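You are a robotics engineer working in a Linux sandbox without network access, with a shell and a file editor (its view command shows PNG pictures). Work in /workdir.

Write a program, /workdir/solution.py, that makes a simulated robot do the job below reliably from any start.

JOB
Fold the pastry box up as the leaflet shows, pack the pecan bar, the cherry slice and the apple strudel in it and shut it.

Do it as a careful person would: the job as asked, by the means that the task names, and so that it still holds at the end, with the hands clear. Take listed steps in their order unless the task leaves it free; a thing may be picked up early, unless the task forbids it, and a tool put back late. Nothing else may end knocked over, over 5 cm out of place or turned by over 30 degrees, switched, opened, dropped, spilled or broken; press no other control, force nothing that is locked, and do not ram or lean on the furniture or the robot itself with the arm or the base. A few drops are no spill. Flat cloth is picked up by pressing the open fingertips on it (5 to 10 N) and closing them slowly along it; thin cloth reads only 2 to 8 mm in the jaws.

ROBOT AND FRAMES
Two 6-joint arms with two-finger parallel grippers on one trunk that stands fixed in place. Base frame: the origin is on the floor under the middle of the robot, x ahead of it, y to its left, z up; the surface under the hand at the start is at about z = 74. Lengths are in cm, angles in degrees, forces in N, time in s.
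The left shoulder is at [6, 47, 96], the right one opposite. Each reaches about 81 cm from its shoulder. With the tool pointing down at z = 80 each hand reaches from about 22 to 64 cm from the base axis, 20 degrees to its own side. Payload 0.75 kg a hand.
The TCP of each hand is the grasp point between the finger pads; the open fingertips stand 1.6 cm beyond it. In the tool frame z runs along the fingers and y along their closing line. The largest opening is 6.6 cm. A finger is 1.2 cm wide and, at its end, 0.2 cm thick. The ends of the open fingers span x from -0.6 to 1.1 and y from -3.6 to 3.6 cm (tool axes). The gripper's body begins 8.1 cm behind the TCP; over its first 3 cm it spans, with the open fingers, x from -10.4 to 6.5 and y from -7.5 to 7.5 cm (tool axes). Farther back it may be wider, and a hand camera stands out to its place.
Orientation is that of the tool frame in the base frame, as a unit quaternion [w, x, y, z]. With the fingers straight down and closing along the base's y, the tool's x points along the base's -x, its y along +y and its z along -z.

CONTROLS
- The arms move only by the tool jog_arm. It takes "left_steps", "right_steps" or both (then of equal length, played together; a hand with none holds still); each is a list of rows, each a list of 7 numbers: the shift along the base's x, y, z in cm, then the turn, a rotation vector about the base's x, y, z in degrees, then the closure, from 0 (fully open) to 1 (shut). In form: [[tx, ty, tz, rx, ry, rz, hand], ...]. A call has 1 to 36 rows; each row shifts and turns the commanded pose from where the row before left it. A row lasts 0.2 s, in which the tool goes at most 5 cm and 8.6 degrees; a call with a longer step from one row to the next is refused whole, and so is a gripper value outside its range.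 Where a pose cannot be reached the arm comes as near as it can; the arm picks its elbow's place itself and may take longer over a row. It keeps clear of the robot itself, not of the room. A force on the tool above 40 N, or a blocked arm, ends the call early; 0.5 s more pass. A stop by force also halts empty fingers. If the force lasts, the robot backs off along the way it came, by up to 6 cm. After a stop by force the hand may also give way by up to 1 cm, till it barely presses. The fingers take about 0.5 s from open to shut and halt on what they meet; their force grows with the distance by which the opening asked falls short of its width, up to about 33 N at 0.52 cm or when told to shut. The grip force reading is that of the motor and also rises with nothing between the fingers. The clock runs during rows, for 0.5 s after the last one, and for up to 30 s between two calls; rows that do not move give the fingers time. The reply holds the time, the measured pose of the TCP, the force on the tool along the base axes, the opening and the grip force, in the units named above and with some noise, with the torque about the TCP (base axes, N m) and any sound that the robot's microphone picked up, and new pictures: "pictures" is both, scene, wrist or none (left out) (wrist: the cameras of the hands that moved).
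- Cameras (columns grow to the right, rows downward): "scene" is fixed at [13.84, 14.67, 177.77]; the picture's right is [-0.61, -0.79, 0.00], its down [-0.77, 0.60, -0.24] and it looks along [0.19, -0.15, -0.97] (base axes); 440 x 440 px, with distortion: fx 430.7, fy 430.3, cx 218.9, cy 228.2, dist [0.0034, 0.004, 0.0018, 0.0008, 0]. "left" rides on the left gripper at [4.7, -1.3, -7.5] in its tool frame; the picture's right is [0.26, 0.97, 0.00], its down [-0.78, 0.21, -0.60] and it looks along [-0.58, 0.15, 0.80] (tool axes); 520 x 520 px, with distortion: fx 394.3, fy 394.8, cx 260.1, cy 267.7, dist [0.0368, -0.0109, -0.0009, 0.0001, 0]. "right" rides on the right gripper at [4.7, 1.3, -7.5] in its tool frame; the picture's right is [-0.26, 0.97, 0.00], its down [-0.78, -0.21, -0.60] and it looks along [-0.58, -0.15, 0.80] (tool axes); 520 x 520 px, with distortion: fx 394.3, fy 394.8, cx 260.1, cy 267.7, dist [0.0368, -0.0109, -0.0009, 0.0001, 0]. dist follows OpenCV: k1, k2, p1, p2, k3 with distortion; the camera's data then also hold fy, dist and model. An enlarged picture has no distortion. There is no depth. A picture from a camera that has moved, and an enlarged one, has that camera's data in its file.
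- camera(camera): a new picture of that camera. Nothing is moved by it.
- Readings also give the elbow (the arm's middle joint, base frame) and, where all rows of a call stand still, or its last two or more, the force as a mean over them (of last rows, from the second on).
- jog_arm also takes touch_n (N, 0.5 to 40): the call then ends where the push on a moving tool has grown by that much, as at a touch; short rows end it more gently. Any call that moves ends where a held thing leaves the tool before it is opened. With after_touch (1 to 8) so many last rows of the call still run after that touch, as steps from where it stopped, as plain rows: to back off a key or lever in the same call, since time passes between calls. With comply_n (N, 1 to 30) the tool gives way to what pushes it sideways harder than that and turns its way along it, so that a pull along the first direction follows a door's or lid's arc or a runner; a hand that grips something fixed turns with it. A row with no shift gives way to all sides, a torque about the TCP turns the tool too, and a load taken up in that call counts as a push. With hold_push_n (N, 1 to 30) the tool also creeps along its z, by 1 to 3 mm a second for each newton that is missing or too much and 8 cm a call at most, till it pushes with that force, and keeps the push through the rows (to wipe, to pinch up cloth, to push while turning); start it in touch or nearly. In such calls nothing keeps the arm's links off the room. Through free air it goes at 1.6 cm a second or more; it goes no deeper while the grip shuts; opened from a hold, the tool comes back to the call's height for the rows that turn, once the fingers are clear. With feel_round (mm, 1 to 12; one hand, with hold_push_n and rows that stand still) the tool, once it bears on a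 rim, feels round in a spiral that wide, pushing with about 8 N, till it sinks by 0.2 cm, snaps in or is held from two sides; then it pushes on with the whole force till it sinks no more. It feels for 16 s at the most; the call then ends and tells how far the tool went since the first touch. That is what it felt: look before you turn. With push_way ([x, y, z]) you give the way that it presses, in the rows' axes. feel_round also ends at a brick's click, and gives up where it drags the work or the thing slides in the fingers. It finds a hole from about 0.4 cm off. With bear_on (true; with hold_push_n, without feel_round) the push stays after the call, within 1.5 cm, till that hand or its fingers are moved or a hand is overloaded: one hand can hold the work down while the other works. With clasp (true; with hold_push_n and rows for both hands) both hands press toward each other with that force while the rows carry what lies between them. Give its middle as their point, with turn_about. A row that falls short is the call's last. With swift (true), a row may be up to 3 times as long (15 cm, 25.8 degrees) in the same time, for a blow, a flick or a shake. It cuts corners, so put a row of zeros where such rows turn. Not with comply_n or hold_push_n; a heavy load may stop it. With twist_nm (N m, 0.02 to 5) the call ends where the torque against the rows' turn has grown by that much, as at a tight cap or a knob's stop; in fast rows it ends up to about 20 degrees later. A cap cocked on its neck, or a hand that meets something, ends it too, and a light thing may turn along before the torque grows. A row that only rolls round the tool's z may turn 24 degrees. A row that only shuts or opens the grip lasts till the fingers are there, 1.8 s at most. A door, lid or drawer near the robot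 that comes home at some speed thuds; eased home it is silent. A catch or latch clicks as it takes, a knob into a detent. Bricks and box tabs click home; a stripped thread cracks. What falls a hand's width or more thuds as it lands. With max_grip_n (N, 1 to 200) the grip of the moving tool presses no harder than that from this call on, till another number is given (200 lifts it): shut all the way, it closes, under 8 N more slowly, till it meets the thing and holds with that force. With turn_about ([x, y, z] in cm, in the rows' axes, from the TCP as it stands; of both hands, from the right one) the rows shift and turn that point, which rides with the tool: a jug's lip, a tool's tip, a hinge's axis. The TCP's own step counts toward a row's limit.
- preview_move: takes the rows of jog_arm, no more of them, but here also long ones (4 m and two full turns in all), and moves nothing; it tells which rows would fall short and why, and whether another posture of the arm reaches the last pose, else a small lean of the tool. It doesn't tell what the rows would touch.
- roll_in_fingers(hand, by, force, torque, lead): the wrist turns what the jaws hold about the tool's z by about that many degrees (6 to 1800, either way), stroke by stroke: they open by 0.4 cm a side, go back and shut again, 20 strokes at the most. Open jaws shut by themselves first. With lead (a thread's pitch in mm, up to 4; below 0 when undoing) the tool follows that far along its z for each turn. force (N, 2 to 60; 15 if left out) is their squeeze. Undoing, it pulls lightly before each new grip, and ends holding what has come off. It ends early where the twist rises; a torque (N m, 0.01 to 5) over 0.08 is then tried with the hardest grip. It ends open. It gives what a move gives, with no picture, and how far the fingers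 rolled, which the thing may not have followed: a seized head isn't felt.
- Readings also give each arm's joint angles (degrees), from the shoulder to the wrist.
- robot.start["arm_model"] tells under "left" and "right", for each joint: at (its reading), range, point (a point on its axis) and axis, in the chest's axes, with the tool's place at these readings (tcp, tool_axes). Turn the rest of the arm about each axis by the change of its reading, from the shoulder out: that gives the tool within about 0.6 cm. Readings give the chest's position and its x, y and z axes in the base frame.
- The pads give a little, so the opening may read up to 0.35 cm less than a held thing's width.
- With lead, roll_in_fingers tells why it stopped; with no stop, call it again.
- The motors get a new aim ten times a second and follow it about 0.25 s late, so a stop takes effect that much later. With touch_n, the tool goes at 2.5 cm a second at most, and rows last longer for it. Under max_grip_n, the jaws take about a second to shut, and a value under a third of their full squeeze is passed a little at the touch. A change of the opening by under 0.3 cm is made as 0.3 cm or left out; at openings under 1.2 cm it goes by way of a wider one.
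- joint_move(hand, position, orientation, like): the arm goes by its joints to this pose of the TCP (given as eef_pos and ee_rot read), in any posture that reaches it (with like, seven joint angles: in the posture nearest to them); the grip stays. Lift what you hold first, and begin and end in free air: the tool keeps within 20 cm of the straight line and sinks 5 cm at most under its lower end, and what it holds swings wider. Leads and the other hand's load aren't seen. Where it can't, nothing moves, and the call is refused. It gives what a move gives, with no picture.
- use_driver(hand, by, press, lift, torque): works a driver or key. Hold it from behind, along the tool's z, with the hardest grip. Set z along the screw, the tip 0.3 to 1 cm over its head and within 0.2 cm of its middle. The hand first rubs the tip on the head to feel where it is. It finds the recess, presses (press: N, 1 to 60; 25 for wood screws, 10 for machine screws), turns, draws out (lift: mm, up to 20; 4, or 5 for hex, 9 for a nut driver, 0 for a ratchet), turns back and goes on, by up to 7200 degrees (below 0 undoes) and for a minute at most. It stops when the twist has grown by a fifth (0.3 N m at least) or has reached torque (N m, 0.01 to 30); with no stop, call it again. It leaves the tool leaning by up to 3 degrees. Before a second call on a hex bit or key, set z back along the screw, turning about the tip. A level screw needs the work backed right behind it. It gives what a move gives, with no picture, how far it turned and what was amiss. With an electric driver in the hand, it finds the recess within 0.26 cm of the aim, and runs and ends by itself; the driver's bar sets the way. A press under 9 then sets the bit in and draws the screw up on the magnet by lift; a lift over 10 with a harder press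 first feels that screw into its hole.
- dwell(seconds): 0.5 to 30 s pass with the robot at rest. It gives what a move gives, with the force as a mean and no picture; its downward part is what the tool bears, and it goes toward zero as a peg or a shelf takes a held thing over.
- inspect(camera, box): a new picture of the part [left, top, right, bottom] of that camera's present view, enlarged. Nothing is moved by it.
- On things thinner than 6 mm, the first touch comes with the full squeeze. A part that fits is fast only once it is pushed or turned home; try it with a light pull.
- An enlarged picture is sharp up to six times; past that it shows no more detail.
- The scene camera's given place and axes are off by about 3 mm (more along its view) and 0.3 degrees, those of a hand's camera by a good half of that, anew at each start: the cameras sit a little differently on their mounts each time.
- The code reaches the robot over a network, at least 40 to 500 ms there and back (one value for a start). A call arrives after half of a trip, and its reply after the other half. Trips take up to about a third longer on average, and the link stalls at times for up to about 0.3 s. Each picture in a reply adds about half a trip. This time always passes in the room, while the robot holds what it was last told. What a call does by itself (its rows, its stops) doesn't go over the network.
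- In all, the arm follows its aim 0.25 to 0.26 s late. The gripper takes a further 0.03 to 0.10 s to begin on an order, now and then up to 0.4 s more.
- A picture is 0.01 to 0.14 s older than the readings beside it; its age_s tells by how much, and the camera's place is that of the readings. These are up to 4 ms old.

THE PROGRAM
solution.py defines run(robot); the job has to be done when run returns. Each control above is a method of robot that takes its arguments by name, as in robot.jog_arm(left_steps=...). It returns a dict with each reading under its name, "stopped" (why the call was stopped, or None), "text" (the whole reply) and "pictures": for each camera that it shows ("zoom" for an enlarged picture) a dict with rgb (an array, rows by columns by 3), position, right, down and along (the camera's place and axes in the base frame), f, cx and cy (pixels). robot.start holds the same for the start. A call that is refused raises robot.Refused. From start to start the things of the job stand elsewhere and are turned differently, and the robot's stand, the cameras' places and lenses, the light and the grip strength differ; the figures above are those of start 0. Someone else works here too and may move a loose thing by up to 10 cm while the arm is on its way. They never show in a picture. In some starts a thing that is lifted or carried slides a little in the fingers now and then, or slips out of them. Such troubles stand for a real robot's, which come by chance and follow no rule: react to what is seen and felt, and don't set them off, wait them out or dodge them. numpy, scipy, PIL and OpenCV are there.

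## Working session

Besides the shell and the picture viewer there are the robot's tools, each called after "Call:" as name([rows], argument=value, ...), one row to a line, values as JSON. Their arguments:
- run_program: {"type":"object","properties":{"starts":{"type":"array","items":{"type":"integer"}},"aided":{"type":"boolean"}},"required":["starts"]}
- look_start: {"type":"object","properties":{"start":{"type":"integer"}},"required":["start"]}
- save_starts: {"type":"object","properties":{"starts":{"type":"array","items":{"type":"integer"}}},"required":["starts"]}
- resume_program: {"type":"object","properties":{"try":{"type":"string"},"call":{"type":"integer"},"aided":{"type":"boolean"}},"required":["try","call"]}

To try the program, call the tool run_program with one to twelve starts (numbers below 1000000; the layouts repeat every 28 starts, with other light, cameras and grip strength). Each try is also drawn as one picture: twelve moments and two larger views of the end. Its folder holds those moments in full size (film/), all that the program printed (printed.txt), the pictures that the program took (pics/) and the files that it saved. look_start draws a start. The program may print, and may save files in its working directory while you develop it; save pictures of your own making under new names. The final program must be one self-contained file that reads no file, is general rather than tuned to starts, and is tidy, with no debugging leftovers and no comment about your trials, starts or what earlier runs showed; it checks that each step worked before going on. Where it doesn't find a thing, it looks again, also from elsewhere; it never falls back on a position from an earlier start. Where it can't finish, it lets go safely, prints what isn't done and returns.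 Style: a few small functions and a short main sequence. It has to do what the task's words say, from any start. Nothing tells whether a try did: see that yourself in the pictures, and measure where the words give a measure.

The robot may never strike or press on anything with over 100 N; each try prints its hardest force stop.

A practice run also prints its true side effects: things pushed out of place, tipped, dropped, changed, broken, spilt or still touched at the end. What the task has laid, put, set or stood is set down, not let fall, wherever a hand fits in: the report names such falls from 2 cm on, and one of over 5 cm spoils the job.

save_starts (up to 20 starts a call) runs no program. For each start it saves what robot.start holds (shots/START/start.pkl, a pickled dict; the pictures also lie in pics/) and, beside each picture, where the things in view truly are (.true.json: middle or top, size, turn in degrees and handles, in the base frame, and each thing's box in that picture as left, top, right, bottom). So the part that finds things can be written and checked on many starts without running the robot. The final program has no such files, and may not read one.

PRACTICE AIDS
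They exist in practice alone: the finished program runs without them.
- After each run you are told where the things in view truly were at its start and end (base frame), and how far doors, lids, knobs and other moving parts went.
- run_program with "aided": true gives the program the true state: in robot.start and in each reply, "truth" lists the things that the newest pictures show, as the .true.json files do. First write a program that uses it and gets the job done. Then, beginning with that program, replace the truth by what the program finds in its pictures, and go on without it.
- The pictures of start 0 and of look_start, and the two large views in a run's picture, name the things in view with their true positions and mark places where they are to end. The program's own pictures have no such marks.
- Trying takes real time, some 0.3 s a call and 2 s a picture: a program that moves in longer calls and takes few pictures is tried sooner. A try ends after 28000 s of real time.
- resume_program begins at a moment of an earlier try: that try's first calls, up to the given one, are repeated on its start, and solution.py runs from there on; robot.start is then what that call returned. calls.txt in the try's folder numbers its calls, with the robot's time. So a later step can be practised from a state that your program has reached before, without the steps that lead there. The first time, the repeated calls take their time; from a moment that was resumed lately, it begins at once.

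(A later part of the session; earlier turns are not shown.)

```bash
cd /workdir/dev; cat src/10_geo.py src/20_vis.py
```

```text
"""Folds the pastry box, packs the three pastries in it and shuts it.

Lengths are in cm and angles in degrees. The box's own frame has its origin under the middle of
the base, X across the box, Y toward the lid and Z up.
"""
import contextlib
import copy
import re

import cv2
import numpy as np
from scipy.spatial.transform import Rotation
import pickle, time, traceback  #dev
np.set_printoptions(precision=2, suppress=True, linewidth=200)  #dev
LOG = open('log.txt', 'w')  #dev
def log(*a): print(*a, file=LOG, flush=True)  #dev

TABLE = 74.0
UP = np.array([0.0, 0.0, 1.0])


class Trouble(Exception):
    """A step did not work."""


# ---------------------------------------------------------------- geometry and the arms' joints
def rv(v):
    angle = np.linalg.norm(v) * np.pi / 180
    if angle < 1e-12:
        return np.eye(3)
    x, y, z = unit(v)
    cross = np.array([[0, -z, y], [z, 0, -x], [-y, x, 0]])
    return np.eye(3) + np.sin(angle) * cross + (1 - np.cos(angle)) * cross @ cross


def rvec(R):
    return Rotation.from_matrix(R).as_rotvec(degrees=True)


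def Rx(a):
    return rv([a, 0, 0])


def Ry(a):
    return rv([0, a, 0])


def Rz(a):
    return rv([0, 0, a])


def sind(a):
    return np.sin(np.radians(a))


def cosd(a):
    return np.cos(np.radians(a))


def atand(y, x):
    return np.degrees(np.arctan2(y, x))


def unit(v):
    return np.asarray(v, float) / np.linalg.norm(v)


def frame(z, y):
    """The tool's axes with the fingers along z and the closing line as near to y as can be."""
    z = unit(z)
    y = unit(y - z * (z @ y))
    return np.column_stack([np.cross(y, z), y, z])


SHOULDER = {'left': np.array([6, 47, 96.0]), 'right': np.array([6, -47, 96.0])}
SENSE = {'left': np.array([-1, 1, 1, -1, 1, -1]), 'right': np.ones(6)}
UPPER_ARM, CRANK, FOREARM, WRIST = np.hypot(30, 6), atand(6, 30), 30.0, 20.0
LIMITS = np.array([[-175, 175], [-104, 70], [CRANK + 6, 178], [-175, 175], [4, 126], [-175, 175]])


def chain(hand, q):
    """Elbow, wrist, TCP and tool axes at these joint angles."""
    q = q * SENSE[hand]
    elbow = SHOULDER[hand] + UPPER_ARM * (Rz(q[0]) @ Ry(q[1] + CRANK))[:, 2]
    forearm = Rz(q[0]) @ Ry(q[1] + q[2])
    wrist = elbow + FOREARM * forearm[:, 2]
    R = forearm @ Rz(q[3]) @ Ry(q[4]) @ Rz(q[5])
    return elbow, wrist, wrist + WRIST * R[:, 2], R


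def fk(hand, q):
    return chain(hand, q)[2:]


def ik(hand, p, R):
    """Joint angles for a pose; beyond reach, those of the stretched arm."""
    d = p - WRIST * R[:, 2] - SHOULDER[hand]
    bend = np.degrees(np.arccos(np.clip((d @ d - UPPER_ARM ** 2 - FOREARM ** 2) / (2 * UPPER_ARM * FOREARM), -1, 1)))
    lean = atand(np.hypot(d[0], d[1]), d[2]) - atand(FOREARM * sind(bend), UPPER_ARM + FOREARM * cosd(bend))
    swing = atand(d[1], d[0])
    W = (Rz(swing) @ Ry(lean + bend)).T @ R
    return SENSE[hand] * [swing, lean - CRANK, bend + CRANK, atand(W[1, 2], W[0, 2]),
                          atand(np.hypot(W[0, 2], W[1, 2]), W[2, 2]), atand(W[2, 1], -W[2, 0])]


def leeway(q):
    """Degrees to the nearest joint limit, an almost straight elbow counting for less; below 0 is out of reach."""
    return min((q - LIMITS[:, 0]).min(), (LIMITS[:, 1] - q).min(), ((q[2] - CRANK) ** 2 - 36) / 60)


def jacobian(hand, q):
    """Turn and shift of the tool for one degree of each joint."""
    p, R = fk(hand, q)
    moved = [fk(hand, q + 0.01 * e) for e in np.eye(6)]
    return 100 * np.array([[*rvec(R2 @ R.T), *(p2 - p)] for p2, R2 in moved]).T


def fingertip(side=0, opening=0.0):
    """The inner edge of a fingertip (side 1 or -1), or the point between both, in the tool frame."""
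    return np.array([0.42, side * opening / 2, 1.6])


def put(point, place, R):
    """The pose, with axes R, that has the given point of the tool at the given place."""
    return np.asarray(place, float) - R @ point, R


# ---------------------------------------------------------------- the box and how it is seen
THICK = 0.3


def symmetric(half):
    return half + [(-x, y) for x, y in half[::-1]]


def box_panels():
    """name: (parent, point on its crease, crease axis, outline), all on the flat blank."""
    tab = [(2.9, -18.4), (3.1, -18.7), (6.15, -18.7), (6.35, -18.4)]
    panels = {
        'base': (None, (0, 0), (1, 0), symmetric([(8.4, -8.9), (8.4, 8.9)])),
        'front': ('base', (0, -8.9), (-1, 0), symmetric([(8.55, -13.4), (8.55, -8.9)])),
        'top': ('front', (0, -13.4), (-1, 0), symmetric([(8.15, -14.1), (8.15, -13.4)])),
        'inner': ('top', (0, -14.1), (-1, 0), symmetric(tab + [(7.85, -18.4), (8.1, -14.1)])),
        'back': ('base', (0, 8.9), (1, 0), symmetric([(8.4, 8.9), (8.4, 13.4)])),
        'lid': ('back', (0, 13.4), (1, 0), symmetric([(7.95, 13.4), (7.95, 30.2)])),
        'flap': ('lid', (0, 30.2), (1, 0), symmetric([(7.5, 30.2), (6.3, 33.9)]))}
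    wing = [(7.95, 14.05), (8.7, 14.2), (9.9, 14.8), (10.85, 15.7), (11.45, 16.85), (11.65, 18.1),
            (11.65, 28.1), (7.95, 29.5)]
    for s, name in ((-1, 'left'), (1, 'right')):
        def flip(points):
            return [(s * x, y) for x, y in points][::s]
        panels[name] = ('base', (s * 8.4, 0), (0, -s),
                        flip([(8.4, -8.6), (12.9, -8.6), (12.9, 8.6), (8.4, 8.6)]))
        panels[name + ' front ear'] = (name, (0, -8.6), (-1, 0), flip(
            [(8.73, -14.4), (11.72, -14.4), (12.72, -12.4), (12.72, -8.6), (8.73, -8.6)]))
        panels[name + ' back ear'] = (name, (0, 8.6), (1, 0), flip(
            [(8.73, 8.6), (12.72, 8.6), (12.72, 11.8), (11.72, 13.8), (8.73, 13.8)]))
        panels[name + ' wing'] = ('lid', (s * 7.95, 0), (0, -s), flip(wing))
    return panels


PANELS = box_panels()
NAMES = list(PANELS)
CREASES = NAMES[1:]
SLOTS = [[(x0, -8.45), (x0, -8.0), (x1, -8.0), (x1, -8.45)] for x0, x1 in ((-6.45, -2.8), (2.8, 6.45))]


def chart_cells(points):
    return (np.asarray(points)[..., :2] + (14, 20)) * 40


def draw_chart():
    chart = np.full((2240, 1120), 255, np.uint8)
    for i, name in enumerate(NAMES):
        cv2.fillPoly(chart, [np.int32(chart_cells(PANELS[name][3]))], i)
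    return chart


CHART = draw_chart()


def panel_at(points):
    cell = np.clip(np.nan_to_num(chart_cells(points)), 0, (1119, 2239)).astype(int)
    return CHART[cell[..., 1], cell[..., 0]]


def rim_samples(step=0.25):
    """Points along all rims: panel, place, outward normal, panel on the other side (or 255)."""
    rows = []
    for i, outline in [(i, PANELS[n][3]) for i, n in enumerate(NAMES)] + [(0, s) for s in SLOTS]:
        outline = np.array(outline, float)
        for a, b in zip(outline, np.roll(outline, -1, 0)):
            n = max(1, int(np.linalg.norm(b - a) / step))
            out = unit([b[1] - a[1], a[0] - b[0]])
            for t in (np.arange(n) + 0.5) / n:
                p = a + t * (b - a)
                other = panel_at(p + 0.08 * out)
                rows.append([i, *p, *out, 255 if other == i else other])
    rows = np.array(rows)
    return rows[:, 0].astype(int), rows[:, 1:3], rows[:, 3:5], rows[:, 5].astype(int)


RIM_PANEL, RIM_POINT, RIM_OUT, RIM_OTHER = rim_samples()


def descends(name, ancestor):
    return name is not None and (name == ancestor or descends(PANELS[name][0], ancestor))


class Box:
    """Pose of the box and the angles of its creases."""

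    def __init__(self, p, R, angles=None):
        self.p, self.R = np.array(p, float), np.array(R, float)
        self.angles = dict(angles or {n: 0.0 for n in NAMES})

    def bent(self, angles):
        return Box(self.p, self.R, {**self.angles, **angles})

    def yaw(self):
        return atand(self.R[1, 0], self.R[0, 0])

    def frames(self):
        """name: (rotation, shift) that takes a point of the flat blank to where it is now."""
        out = {}
        for name, (parent, point, axis, _) in PANELS.items():
            R, p = out[parent] if parent else (self.R, self.p)
            turn, pivot = rv(np.array([*axis, 0]) * self.angles[name]), np.array([*point, THICK / 2])
            out[name] = (R @ turn, p + R @ (pivot - turn @ pivot))
        return out

    def point(self, xyz, name='base'):
        R, p = self.frames()[name]
        return np.asarray(xyz, float) @ R.T + p

    def stepped(self, step, centre):
        """Moved by step: turn about centre (3), shift (3), then each crease."""
        turn = rv(step[:3])
        box = Box(centre + turn @ (self.p - centre) + step[3:6], turn @ self.R, self.angles)
        for name, change in zip(CREASES, step[6:]):
            box.angles[name] += change
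        return box

    def edges(self, eye):
        """The edges seen from eye: points, directions, weights, panels."""
        frames = self.frames()
        R = np.array([frames[n][0] for n in NAMES])
        p = np.array([frames[n][1] for n in NAMES])
        local_eye = np.einsum('kji,kj->ki', R, eye - p)
        view = local_eye[RIM_PANEL]
        rim_seen = ((view[:, :2] - RIM_POINT) * RIM_OUT).sum(1) > 0
        bend = np.array([self.angles[n] for n in NAMES])[np.maximum(RIM_PANEL, RIM_OTHER % 255)]
        crease = RIM_OTHER != 255
        points, weights, index = [], [], []
        for z, face_seen in ((THICK, view[:, 2] > THICK), (0.0, view[:, 2] < 0)):
            weight = np.where(face_seen != rim_seen, 1.0, 0.5 * face_seen)
            weight = np.where(crease, 0.4 * face_seen * (bend > 30), weight)
            inset = crease * (z / 2) * np.tan(np.radians(np.clip(bend, 0, 110) / 2))
            keep = np.flatnonzero(weight > 0)
            points.append(np.column_stack([RIM_POINT - inset[:, None] * RIM_OUT, np.full(len(bend), z)])[keep])
            weights.append(weight[keep])
            index.append(keep)
        points, weights, index = map(np.concatenate, (points, weights, index))
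        panel = RIM_PANEL[index]
        along = np.column_stack([-RIM_OUT[index, 1], RIM_OUT[index, 0], 0 * index])
        points = np.einsum('nij,nj->ni', R[panel], points) + p[panel]
        along = np.einsum('nij,nj->ni', R[panel], along)
        seen = np.ones(len(points), bool)
        for k in range(len(NAMES)):
            local = (points - p[k]) @ R[k]
            face = THICK if local_eye[k, 2] > THICK / 2 else 0.0
            t = (face - local[:, 2]) / (local_eye[k, 2] - local[:, 2] + 1e-9)
            hit = local + t[:, None] * (local_eye[k] - local)
            seen &= ~((t > 0.004) & (t < 1) & (panel_at(hit) == k) & (panel != k))
        return points[seen], along[seen], weights[seen], panel[seen]

    def motions(self, points, panel, centre):
        """How the points move with each entry of a step."""
        rad, frames = np.pi / 180, self.frames()
        columns = [rad * np.cross(e, points - centre) for e in np.eye(3)]
        columns += [np.tile(e, (len(points), 1)) for e in np.eye(3)]
        for name in CREASES:
            _, point, axis, _ = PANELS[name]
            R, p = frames[name]
            carried = np.array([descends(n, name) for n in NAMES])[panel]
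            columns.append(rad * carried[:, None] * np.cross(R @ [*axis, 0], points - R @ [*point, THICK / 2] - p))
        return np.stack(columns, -1)


def finger_corners(side, opening):
    return np.array([(x, side * (opening / 2 + y), z) for z, xs, ys in
                     ((1.6, (-0.07, 0.9), (0, 0.2)), (-6.2, (-1.7, 2.5), (0, 3.5))) for x in xs for y in ys])


class View:
    """An undistorted picture with its camera, and maps of how edge-like each pixel is.

    What lies behind the hidden things, each given by its corners, is left out."""
    TURNS = 12

    def __init__(self, picture, eye, axes, hidden):
        self.eye, self.axes = eye, axes
        self.f = np.array([picture['f'], picture.get('fy', picture['f'])])
        self.c = np.array([picture['cx'], picture['cy']])
        K = np.array([[self.f[0], 0, self.c[0]], [0, self.f[1], self.c[1]], [0, 0, 1]])
        dist = np.array(picture.get('dist', np.zeros(5)), float)
        self.rgb = cv2.undistort(np.ascontiguousarray(picture['rgb'], np.uint8), K, dist)
        self.size = np.array(self.rgb.shape[1::-1])
        self.clear = np.zeros(self.rgb.shape[:2], np.uint8)
        self.clear[8:-8, 6:-6] = 1
        for corners in hidden:
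            mask = cv2.fillConvexPoly(np.zeros_like(self.clear), cv2.convexHull(np.int32(self.pixels(corners))), 1)
            self.clear[cv2.dilate(mask, np.ones((23, 23))) > 0] = 0
        self.tensor = self.edge_tensor()
        self.maps = {}

    def pixels(self, points):
        q = (np.asarray(points, float) - self.eye) @ self.axes
        return q[..., :2] / np.maximum(q[..., 2:], 0.3) * self.f + self.c

    def edge_tensor(self):
        log = np.log(cv2.GaussianBlur(np.float32(self.rgb), (0, 0), 0.9) + 12)
        r, g, b = cv2.split(log)
        xx = yy = xy = 0
        for channel in ((r + g + b) / 3, 3.5 * (r - g), 1.5 * (g - b)):
            dx, dy = (cv2.Sobel(channel, cv2.CV_32F, i, 1 - i, scale=1 / 8) for i in (1, 0))
            xx, yy, xy = xx + dx * dx, yy + dy * dy, xy + dx * dy
        return np.dstack([xx - yy, 2 * xy, xx + yy]) * self.clear[..., None]

    def edge_maps(self, blur):
        """For each direction of an edge's normal, how near each pixel is to such an edge (0 to 1)."""
        if blur not in self.maps:
            shrink = max(1, blur // 2)
            maps = []
            for a in np.arange(self.TURNS) * 2 * np.pi / self.TURNS:
                m = self.tensor @ np.float32([np.cos(a), np.sin(a), -0.4]) / 0.6
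                m = np.maximum(m, 0) / (self.tensor[..., 2] + 0.035 ** 2)
                m = cv2.dilate(cv2.blur(m, (3, 3)), np.ones((shrink + 1 - shrink % 2,) * 2))[::shrink, ::shrink]
                maps.append(cv2.GaussianBlur(m, (0, 0), 0.6 * blur / shrink))
            maps = np.array(maps)
            maps[:, [0, -1]] = maps[:, :, [0, -1]] = 0
            self.maps[blur] = maps, shrink
        return self.maps[blur]

    def linearised(self, box, centre, margin=0):
        """Pixels of the box's edges, their normals, weights and how they move with a step."""
        points, along, weight, panel = box.edges(self.eye)
        uv = self.pixels(points)
        keep = ((points - self.eye) @ self.axes[:, 2] > 2) & (uv > -margin).all(1) & (uv < self.size + margin).all(1)
        if not margin:
            cell = np.clip(uv, 0, self.size - 1).astype(int)
            keep &= self.clear[cell[:, 1], cell[:, 0]] > 0
        points, along, weight, panel, uv = (a[keep] for a in (points, along, weight, panel, uv))
        q = (points - self.eye) @ self.axes
        project = (self.axes.T[None, :2] - (q[:, :2] / q[:, 2:])[..., None] * self.axes[:, 2]) \
            * (self.f / q[:, 2:])[..., None]
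        tangent = np.einsum('nij,nj->ni', project, along)
        length = np.linalg.norm(tangent, axis=1) + 1e-9
        normal = np.column_stack([-tangent[:, 1], tangent[:, 0]]) / length[:, None]
        return uv, normal, weight * np.sqrt(length / 25), project @ box.motions(points, panel, centre), panel


def search(view, box, centre, prior, blurs, rng):
    """The step, drawn from ever narrower clouds, that lays the box's edges best on the picture's."""
    mean, cov, stiffness = np.zeros(len(prior)), prior, np.linalg.inv(prior)
    for blur in blurs:
        uv, normal, weight, moves, _ = view.linearised(box.stepped(mean, centre), centre, 4 * blur)
        if len(uv) < 10:
            break
        pick = rng.permutation(len(uv))[:260]
        weight = weight[pick] * len(uv) / len(pick)
        maps, shrink = view.edge_maps(blur)
        turn = np.round(atand(normal[pick, 1], normal[pick, 0]) / 180 * View.TURNS).astype(int) % View.TURNS
        base, flat = mean, np.float32(moves[pick].transpose(2, 1, 0).reshape(len(mean), -1))
        for count in (2500, 800, 800):
            steps = rng.multivariate_normal(mean, cov, count, method='cholesky')
            cell = ((np.float32(steps - base) @ flat).reshape(count, 2, -1) + np.float32(uv[pick].T)) / shrink + 0.5
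            u, v = (np.clip(cell[:, i], 0, maps.shape[2 - i] - 1).astype(np.int32) for i in (0, 1))
            score = maps[turn, v, u] @ weight - 0.7 * ((steps @ stiffness) * steps).sum(1)
            best = steps[np.argsort(-score)[:40]]
            mean, cov = best.mean(0), 0.9 * np.cov(best.T) + 0.25 * cov
    return mean


def polish(view, box, centre, prior, step):
    """Least squares on the nearest edges: the step, its covariance, and the points' support and weight."""
    stiffness = np.linalg.inv(prior)
    for reach in (7, 5, 4, 3, 3):
        uv, normal, weight, moves, panel = view.linearised(box.stepped(step, centre), centre)
        if len(uv) < 10:
            return step, prior, 0 * weight, weight, panel
        offsets = np.arange(-reach, reach + 0.1, 0.5)
        at = np.float32(uv[:, None] + offsets[:, None] * normal[:, None])
        tensor = cv2.remap(view.tensor, at[..., 0], at[..., 1], cv2.INTER_LINEAR)
        nx, ny = normal.T
        power = np.einsum('nkc,cn->nk', tensor, [nx * nx - ny * ny, 2 * nx * ny, 0 * nx - 0.4]).clip(0) / 0.6
        peak = np.zeros_like(power, bool)
        peak[:, 1:-1] = (power[:, 1:-1] >= power[:, :-2]) & (power[:, 1:-1] > power[:, 2:])
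        strength = peak * power / (tensor[..., 2] + 0.025 ** 2) * np.exp(-2 * (offsets / reach) ** 2)
        miss, support = offsets[strength.argmax(1)], strength.max(1)
        J, w = np.einsum('ni,nip->np', normal, moves), 0.1 * weight * support
        H = (J.T * w) @ J + stiffness
        step = step + np.linalg.solve(H, J.T @ (w * miss) - stiffness @ step)
    return step, np.linalg.inv(H), support, weight, panel


def fit(view, box, centre, prior, tries=3):
    """A score, the step from this box to the one in the picture, its covariance, and the share of edges found."""
    rng, found = np.random.default_rng(0), []
    for attempt in range(tries + 1):
        step = np.zeros(len(prior))
        if attempt:
            step = search(view, box, centre, prior, (16, 8, 4, 2)[(attempt - 1) % 3:], rng)
        step, cov, support, weight, panel = polish(view, box, centre, prior, step)
        score = (support - 0.1) @ weight - 0.7 * step @ np.linalg.solve(prior, step)
        found.append((score, step, cov, support @ weight / (weight.sum() + 10)))
    view.scores = [round(f[0]) for f in found]  #dev
    return max(found, key=lambda f: f[0])


def candidates(view, box, reach, turn, count=6):
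    """The likeliest places of the box within reach and turn of the given one."""
    maps, shrink = view.edge_maps(16)
    maps = maps - 0.8 * maps.mean(0)
    ticks = np.arange(-reach, reach + 0.1, 1.2)
    shifts = np.array([(x, y, 0) for x in ticks for y in ticks])
    found = []
    for yaw in np.arange(-turn, turn + 0.1, 4):
        turned = Box(box.p, Rz(yaw) @ box.R, box.angles)
        points, along, weight, _ = (a[::7] for a in turned.edges(view.eye))
        uv = view.pixels(points + shifts[:, None])
        tangent = view.pixels(points + 0.1 * along + shifts[:, None]) - uv
        way = np.round(atand(tangent[..., 0], -tangent[..., 1]) / 180 * View.TURNS).astype(int) % View.TURNS
        u, v = (np.clip(uv[..., i] / shrink + 0.5, 0, maps.shape[2 - i] - 1).astype(int) for i in (0, 1))
        score = maps[way, v, u] @ weight
        found += [(score[i], yaw, shifts[i]) for i in np.argsort(-score)[:12]]
    best = []
    for _, yaw, shift in sorted(found, key=lambda f: -f[0]):
        if len(best) < count and all(np.linalg.norm(shift - s) + abs(yaw - y) / 3 > 4 for y, s in best):
            best.append((yaw, shift))
    return [Box(box.p + shift, Rz(yaw) @ box.R, box.angles) for yaw, shift in best]
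```

```bash
cd /workdir/dev; cat src/30_arm.py src/50_crease.py
```

```text
# ---------------------------------------------------------------- the arms
OPEN = 6.6
FRICTION = np.array([0.08, 0.68, 0.38, 0.15, 0.2, 0.15])
GIVE = np.array([0.7, 0.19, 0.19, 0.9, 0.13, 2.0])


class Arm:
    """Moves one hand in true poses: makes up for its joints' offsets, sag and friction."""

    def __init__(self, cell, hand):
        self.cell, self.hand = cell, hand
        self.errors = np.zeros(12)
        self.grip = 0.0
        self.forget_aim()

    def read(self, name):
        return np.array(self.cell.reply[f'{self.hand}_{name}'], float)

    def read_pose(self):
        return self.read('eef_pos'), Rotation.from_quat(np.roll(self.read('ee_rot'), -1)).as_matrix()

    def read_joints(self):
        return ik(self.hand, *self.read_pose())

    def forget_aim(self):
        """After a stop the robot holds the hand where it is, by an aim that can only be guessed."""
        self.q, self.load, self.way, self.trim = self.read_joints(), np.zeros(3), np.zeros(6), np.zeros(6)
        self.sent, self.guessed = self.aim(self.q), True

    def true(self, q):
        p, R = fk(self.hand, q + self.errors[:6])
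        return p + self.errors[6:9], R

    def pose(self):
        return self.true(self.read_joints())

    def tip(self):
        """Where the point between the fingertips is, in the box's frame."""
        p, R = self.pose()
        return self.cell.in_box_frame(p + R @ fingertip())

    def goal(self):
        return self.true(self.q)

    def joints(self, p, R):
        return ik(self.hand, p - self.errors[6:9], R) - self.errors[:6]

    def leeway(self, *poses):
        return min(leeway(self.joints(p, R)) for p, R in poses)

    def aim(self, q):
        """The pose to ask for so that the joints come to rest at q, pushing with the load."""
        self.way = np.clip(self.way + (q - self.q) / 0.2, -1, 1)
        self.q = q
        elbow, _, tcp, _ = chain(self.hand, q)
        sag = np.zeros(6)
        sag[1:3] = -0.023 * np.hypot(*(tcp - SHOULDER[self.hand])[:2]), -0.012 * np.hypot(*(tcp - elbow)[:2])
        push = GIVE * (self.load @ jacobian(self.hand, q)[3:]) * 1.8 / np.pi if self.load.any() else 0
        return fk(self.hand, np.clip(q + sag + push + FRICTION * self.way + self.trim, *LIMITS.T))

    def rows(self, q):
        p, R = self.aim(q)
        shift, spin = p - self.sent[0], rvec(R @ self.sent[1].T)
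        n = int(max(np.linalg.norm(shift) / 4.9, np.linalg.norm(spin) / 8.5)) + 1
        self.sent = p, R
        return [[float(x) for x in (*shift / n, *spin / n, self.grip)]] * n

    def follow(self, poses, step=3.0, turn=6.0, rest=0, **options):
        """Straight through the poses; a pose may have a new opening as its third entry."""
        path, (p, R), grip = [], self.goal(), self.grip
        for pose in poses:
            shift, spin = pose[0] - p, rvec(pose[1] @ R.T)
            new_grip = float(np.clip(1 - pose[2] / OPEN, 0, 1)) if len(pose) > 2 else grip
            n = int(max(np.linalg.norm(shift) / step, np.linalg.norm(spin) / turn)) + 1
            path += [(self.joints(p + t * shift, rv(t * spin) @ R), grip + t * (new_grip - grip))
                     for t in np.arange(1, n + 1) / n]
            p, R, grip = pose[0], pose[1], new_grip
        return self.play(path + path[-1:] * rest, **options)

    def play(self, path, load=None, **options):
        """Runs (joints, grip) pairs while the load goes to a new one. Tells whether the arm got through."""
        if min(leeway(q) for q, _ in path) < -1:
            raise Trouble(f'the {self.hand} hand cannot reach')
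        loads = np.linspace(self.load, self.load if load is None else load, len(path) + 1)[1:]
        rows = []
        for (q, self.grip), self.load in zip(path, loads):
            rows += self.rows(q)
        for start in range(0, len(rows), 36):
            reply = self.cell.call('jog_arm', **{self.hand + '_steps': rows[start:start + 36]}, pictures='none', **options)
            self.cell.trace(self)  #dev
            if reply['stopped'] or 'out of reach' in reply['text']:
                self.forget_aim()
                if reply['stopped']:
                    self.other().recover()
                return False
        return True

    def shortfall(self, poses, load):
        """By how much the robot's body or its other arm would keep the hand from these poses and from pushing there."""
        probe = copy.copy(self)
        rows = [row for pose in poses for row in probe.rows(self.joints(*pose))]
        probe.load = load
        reply = self.cell.call('preview_move', **{self.hand + '_steps': rows + probe.rows(probe.q)})
        log('   room', reply['text'][:150])  #dev
        gaps = [float(gap) for gap in re.findall(r'short by ([0-9.]+) cm', reply['text'])]
        return sum(gaps) + ('fall short' in reply['text'])

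    def other(self):
        return self.cell.left if self.hand == 'right' else self.cell.right

    def recover(self):
        """A stop takes the aim from both arms: takes up this one's push again."""
        load = self.load
        self.forget_aim()
        if load.any():
            self.push(load)

    def move(self, p, R, **options):
        return self.follow([(p, R)], **options)

    def swing(self, p, R):
        """A long way through free air, the wrist going round the way that its joints allow."""
        self.wake()
        start, end = self.q, self.joints(p, R)
        p0 = self.goal()[0]
        n = int(max(np.linalg.norm(p - p0) / 3.2, np.abs(end - start)[[0, 3, 4, 5]].sum() / 7)) + 1
        path = []
        for t in np.arange(1, n + 1) / n:
            q = start + t * (end - start)
            straight = self.joints(p0 + t * (p - p0), self.true(q)[1])
            path.append((straight if leeway(straight) > 0 else q, self.grip))
        return self.play(path)

    def settle(self, within=0.15, tries=3):
        """Takes out what the hand is still off its goal, in free air."""
        self.wake()
        for _ in range(tries):
            (p, R), (p0, R0) = self.pose(), self.goal()
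            if np.linalg.norm(p - p0) < within and np.linalg.norm(rvec(R @ R0.T)) < 4 * within:
                break
            miss = self.q - self.read_joints()
            wrong = np.abs(miss) > 0.06
            self.trim = np.clip(self.trim + np.where(miss * self.way > 0.5 * np.abs(miss), miss, 0.4 * miss) * wrong, -1.5, 1.5)
            self.way = np.where(wrong, np.sign(miss), self.way)
            self.play([(self.q, self.grip)])

    def set_opening(self, opening, rest=2, **options):
        self.grip = float(np.clip(1 - opening / OPEN, 0, 1))
        return self.play([(self.q, self.grip)] * (1 + rest), **options)

    def push(self, load):
        """Stays where it is and pushes with this force."""
        return self.play([(self.q, self.grip)] * (1 + int(np.linalg.norm(load - self.load) / 4)), load=load)

    def firmer(self, force):
        """The load that brings the downward push that is felt nearer to this force."""
        down = 0.65 * (force - self.read('contact_force')[2]) - self.load[2]
        return np.array([*self.load[:2], -np.clip(down, force - 9, force + 12)])

    def wake(self):
        """In free air, replaces an aim that is guessed, or that the robot has cut short, by a known one."""
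        if not self.guessed and np.linalg.norm(self.pose()[0] - self.goal()[0]) < 1.2:
            return
        self.trim = np.zeros(6)
        p, R = self.aim(self.q)
        self.cell.call('joint_move', hand=self.hand, position=p.tolist(),
                       orientation=np.roll(Rotation.from_matrix(R).as_quat(), 1).tolist())
        self.sent, self.guessed = (p, R), False

    def view(self, held=None):
        """A new picture from this hand's camera, placed where the camera truly is. held: corners of what it holds."""
        picture = self.cell.call('camera', camera=self.hand)['pictures'][self.hand]
        (p0, R0), (p, R) = self.read_pose(), self.pose()
        eye = p + R @ (R0.T @ (picture['position'] - p0) + self.errors[9:])
        axes = R @ R0.T @ np.column_stack([picture['right'], picture['down'], picture['along']])
        fingers = [finger_corners(side, self.read('opening')) @ R.T + p for side in (-1, 1)]
        return View(picture, eye, axes, fingers + ([] if held is None else [held]))


class Cell:
    """The robot, and one estimate (a Kalman filter) of both arms' errors and the box's state."""
    ERRORS = {'left': slice(0, 12), 'right': slice(12, 24)}
    BOX = 24

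    def __init__(self, robot):
        self.robot, self.reply, self.clicks = robot, robot.start, 0
        self.wood = self.tray = None
        self.calls, self.truth, self.verbose, self.shots = 0, {}, 0, []  #dev
        self.take_truth()  #dev
        self.left, self.right = Arm(self, 'left'), Arm(self, 'right')
        self.box = Box([40, 12, TABLE], np.eye(3))
        arm = [1, 0.6, 0.6, 2.8, 2.5, 2.8, 0.6, 0.4, 0.3, 0.15, 0.15, 0.15]
        self.cov = np.diag(np.array(arm * 2 + [9, 9, 25] + [0.1] * len(CREASES)) ** 2)

    def call(self, name, **arguments):
        try:
            reply = getattr(self.robot, name)(**arguments)
        except self.robot.Refused as refusal:
            raise Trouble(f'{name} was refused: {refusal}')
        self.reply = {**self.reply, **reply}
        self.clicks += 'click' in reply['text']
        self.calls += 1; self.take_truth(); self.snap()  #dev
        return reply

    def doubt(self, shift=0.0, turn=0.0, **creases):
        """Notes that the box may have been moved, and its creases bent, by about so much."""
        spread = [shift, shift, turn] + [creases.get(name.replace(' ', '_'), 0) for name in CREASES]
        self.cov[self.BOX:, self.BOX:] += np.diag(np.square(spread))

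    def expect(self, name, angle, spread):
        """Notes where a crease should be now."""
        i = self.BOX + 3 + CREASES.index(name)
        self.cov[i] = self.cov[:, i] = 0
        self.box.angles[name], self.cov[i, i] = angle, spread ** 2

    def spread(self, name):
        return np.sqrt(self.cov.diagonal()[self.BOX + 3 + CREASES.index(name)])

    def look(self, arm, maybe=(), reach=0, turn=0, held=None):
        """Fits the box to a picture from the hand's camera. Tells whether it was found there.

        maybe lists other angles that its creases may have. With reach and turn it is sought
        that far from where it was thought to be."""
        view = arm.view(held)
        p, R = arm.pose()
        cov, found = self.cov.copy(), []
        if reach:
            place = slice(self.BOX, self.BOX + 3)
            cov[place] = cov[:, place] = 0
            cov[place, place] = np.diag(np.square([2.5, 2.5, 6]))
        places = candidates(view, self.box, reach, turn) if reach else [self.box]
        for box in [place.bent(angles) for place in places for angles in ({}, *maybe)]:
            A = np.zeros((6 + len(CREASES), len(cov)))
            A[:6, self.ERRORS[arm.hand]] = -np.hstack(
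                [jacobian(arm.hand, arm.read_joints()), np.eye(6)[:, 3:], np.vstack([0 * R, R])])
            A[3:5, self.BOX:self.BOX + 2] = np.eye(2)
            A[:6, self.BOX + 2] = [*UP, *np.cross(UP, p - box.p) * np.pi / 180]
            A[6:, self.BOX + 3:] = np.eye(len(CREASES))
            prior = A @ cov @ A.T + np.diag(np.square([0.25] * 3 + [0.06] * 3 + [0.3] * len(CREASES)))
            found.append((*fit(view, box, p, prior), box, A, prior))
        score, step, posterior, quality, box, A, prior = max(found, key=lambda f: f[0])
        self.shot(view, box.stepped(step, p), quality)  #dev
        if quality < 0.38:
            log('   look FAILED', round(quality, 2), view.scores)  #dev
            return False
        self.box, self.cov = box, cov
        gain = self.cov @ A.T @ np.linalg.inv(prior)
        change = gain @ step
        self.cov = self.cov - gain @ (prior - posterior) @ gain.T
        for other in (self.left, self.right):
            other.errors += change[self.ERRORS[other.hand]]
        x, y, yaw, *angles = change[self.BOX:]
        self.box = self.box.stepped(np.array([0, 0, yaw, x, y, 0, *angles]), self.box.p)
        self.compare(f'look{len(self.shots) - 1} q={quality:.2f} {round(score)} {view.scores} step {step[:6].round(1)}')  #dev
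        return True

    def at(self, *xyz):
        return self.box.point(xyz)

    def in_box_frame(self, point):
        return (point - self.box.p) @ self.box.R




# ---------------------------------------------------------------- creasing a panel that lies on the table
PRESS, SQUEEZE, ROCK = 24.0, 11.0, 44.0
# For each go at a crease: the outer fingertip's gap over the table (degrees) and its bite on a flat panel's edge (N).
GOES = ((0.35, 16), (0.35, 20), (0.35, 22), (0.1, 20), (0.6, 21), (0.2, 23)) * 2


def rest_angle(peak):
    """Where a crease springs back to after it was bent this far."""
    return 0.62 * max(0, peak - 12)


class Pinch:
    """One fingertip stands on the card inside a crease; the other takes the panel's edge and,
    as the hand rocks inward and shuts, carries it up and over."""

    def __init__(self, cell, arm, name, along, width):
        self.cell, self.arm, self.name, self.along, self.width = cell, arm, name, along, width
        self.aim()
        self.side = max((1, -1), key=self.room)

    def aim(self):
        parent, point, axis, _ = PANELS['top' if self.name == 'inner' else self.name]
        box = self.cell.box
        self.angle = angle = box.angles[self.name]
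        self.out = box.R @ np.cross(UP, [*axis, 0])
        self.inset = min(OPEN - 0.45 - self.width * cosd(max(0, angle - 8)) - angle / 150, 0.85 * self.width)
        self.anchor = box.point([*(point + np.abs(axis) * self.along), THICK], parent) - self.inset * self.out

    def room(self, side):
        self.side = side
        return self.arm.leeway(self.pose(0, OPEN, 6), self.lookout(),
                               *[self.pose(tilt, opening) for tilt in np.linspace(0, ROCK, 9) for opening in (1, OPEN)])

    def pose(self, tilt, opening, lift=0.0):
        R = rv(tilt * np.cross(self.out, UP)) @ frame(-UP, self.side * self.out)
        return put(fingertip(-self.side, opening), self.anchor + lift * UP, R)

    def lookout(self):
        """A pose from which the camera sees the panel and the card inside it."""
        p, R = self.pose(15, OPEN, 11)
        return p - 5 * self.out, R

    def opening_for(self, angle, tilt):
        """The opening at which the outer finger has the panel at this angle."""
        r = np.linspace(0, self.width, 200)
        u = r * cosd(angle) + THICK / 2 * sind(angle) + self.inset
        z = r * sind(angle) - THICK / 2 * (cosd(angle) + 1)
        across, up = u * cosd(tilt) + z * sind(tilt), z * cosd(tilt) - u * sind(tilt)
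        return (across - 0.05 * up)[up >= 0].max(initial=0.4)

    def planted(self):
        p, R = self.arm.pose()
        return p + R @ fingertip(-self.side, self.arm.read('opening'))

    def rock(self, tilt, opening, asked, squeeze=SQUEEZE, rest=2):
        """Turns about the planted fingertip, keeping up its push. Gives the new opening, or 0 after a stop."""
        through = self.arm.follow([(*self.pose(tilt, opening), asked)], turn=2, rest=rest,
                                  load=self.arm.firmer(PRESS), max_grip_n=squeeze)
        return self.arm.read('opening') * through

    def plant(self, gap):
        """Stands the inner fingertip on the card, the outer one off the table by gap degrees. Gives the tilt."""
        arm, tilt, axis = self.arm, 1.0, np.cross(self.out, UP)
        arm.wake()
        arm.follow([self.pose(tilt, OPEN, 6), self.pose(tilt, OPEN, 0.8)], step=1.6)
        arm.settle()
        arm.move(*self.pose(tilt, OPEN), step=0.4)
        arm.push(-PRESS * UP)
        on_one = arm.read('torque') @ axis
        while self.angle < 22 and tilt > -7:
            tilt -= 0.7
            arm.move(*self.pose(tilt, OPEN), rest=1)
            if arm.read('torque') @ axis > on_one + 0.8:
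                tilt += gap
                break
        arm.move(*self.pose(tilt, OPEN), rest=2, load=-PRESS * (UP + 0.25 * self.out))
        return tilt

    def pry(self, tilt, bite):
        """Bites the edge of a low panel and rocks till it slips. Gives the tilt and the angle reached."""
        level, reached, squeeze = tilt, 0, bite if self.angle < 3.5 else SQUEEZE
        opening = self.rock(tilt, 6.1, 4.0, min(squeeze, 16), rest=5)
        while tilt < ROCK - 5 and opening > 4.4:
            reached = self.angle + (tilt - level + 3) * 6.1 / self.width
            tilt += 6
            opening = self.rock(tilt, opening - 0.1, 4.0, squeeze, rest=1)
        return tilt, reached

    def close(self, tilt, peak):
        """Shuts the fingers on a raised panel, rocking inward. Gives the tilt and the angle reached."""
        opening = asked = self.arm.read('opening')
        for _ in range(24):
            goal = self.opening_for(92 + (peak - 92) * tilt / ROCK, tilt)
            if opening > asked + 0.25 or opening < goal + 0.2:
                if tilt >= ROCK:
                    break
                tilt = min(ROCK, tilt + 7)
                goal = self.opening_for(92 + (peak - 92) * tilt / ROCK, tilt)
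            asked = max(goal - 0.1, opening - 0.7)
            NOTE.append(f'a{tilt:.0f} ask{asked:.1f} goal{goal:.1f}')  #dev
            opening = self.rock(tilt, opening - 0.2, asked)
            if not opening:
                return tilt, (self.angle + peak) / 2
        return tilt, peak

    def fold(self, peak, gap, bite):
        """Gives the angle at which the panel should stay. The tip leaves the card upright, or it may take it along."""
        arm, tilt = self.arm, self.plant(gap)
        first = self.planted()
        tilt, reached = self.pry(tilt, bite) if self.angle < 30 else (tilt, 0)
        if self.angle > 12 and not reached and not arm.guessed:
            tilt, reached = self.close(tilt, peak)
        arm.grip = 1 - arm.read('opening') / OPEN
        push = -UP * (4 if arm.guessed else 0.6 * PRESS)
        arm.follow([(*self.pose(tilt, OPEN), OPEN)], step=0.3, rest=2, load=push)
        arm.move(*self.pose(8, OPEN), turn=5, rest=1, load=0.55 * push)
        self.cell.box.p += (self.planted() - first) * [1, 1, 0]
        arm.push(np.zeros(3))
        arm.move(*self.pose(8, OPEN, 6))
        return max(self.angle, rest_angle(reached))


def crease(cell, name, along, width, peak, enough):
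    """The left hand folds a panel over, as often as it takes till it stays at enough degrees."""
    arm = cell.left
    for gap, bite in GOES:
        if cell.box.angles[name] >= enough:
            return
        pinch = Pinch(cell, arm, name, along, width)
        travel(arm, *pinch.lookout(), height=TABLE + 11)
        if arm.grip:
            arm.set_opening(OPEN, 1)
        if not locate(cell, arm):
            continue
        pinch.aim()
        angle = pinch.fold(peak, gap, bite)
        log('   expect', name, round(angle))  #dev
        cell.doubt(0.8, 2.5)
        cell.expect(name, angle, 8 + angle / 6)
        inspect(cell, arm, *cell.in_box_frame(pinch.anchor - 3 * pinch.out)[:2], 30, maybe=[{name: pinch.angle}])
        if angle > 60:
            peak = min(180, peak + np.clip((enough + 2 - cell.box.angles[name]) / 0.62, 0, 8))
    raise Trouble(f'the {name} panel does not stay up')
```

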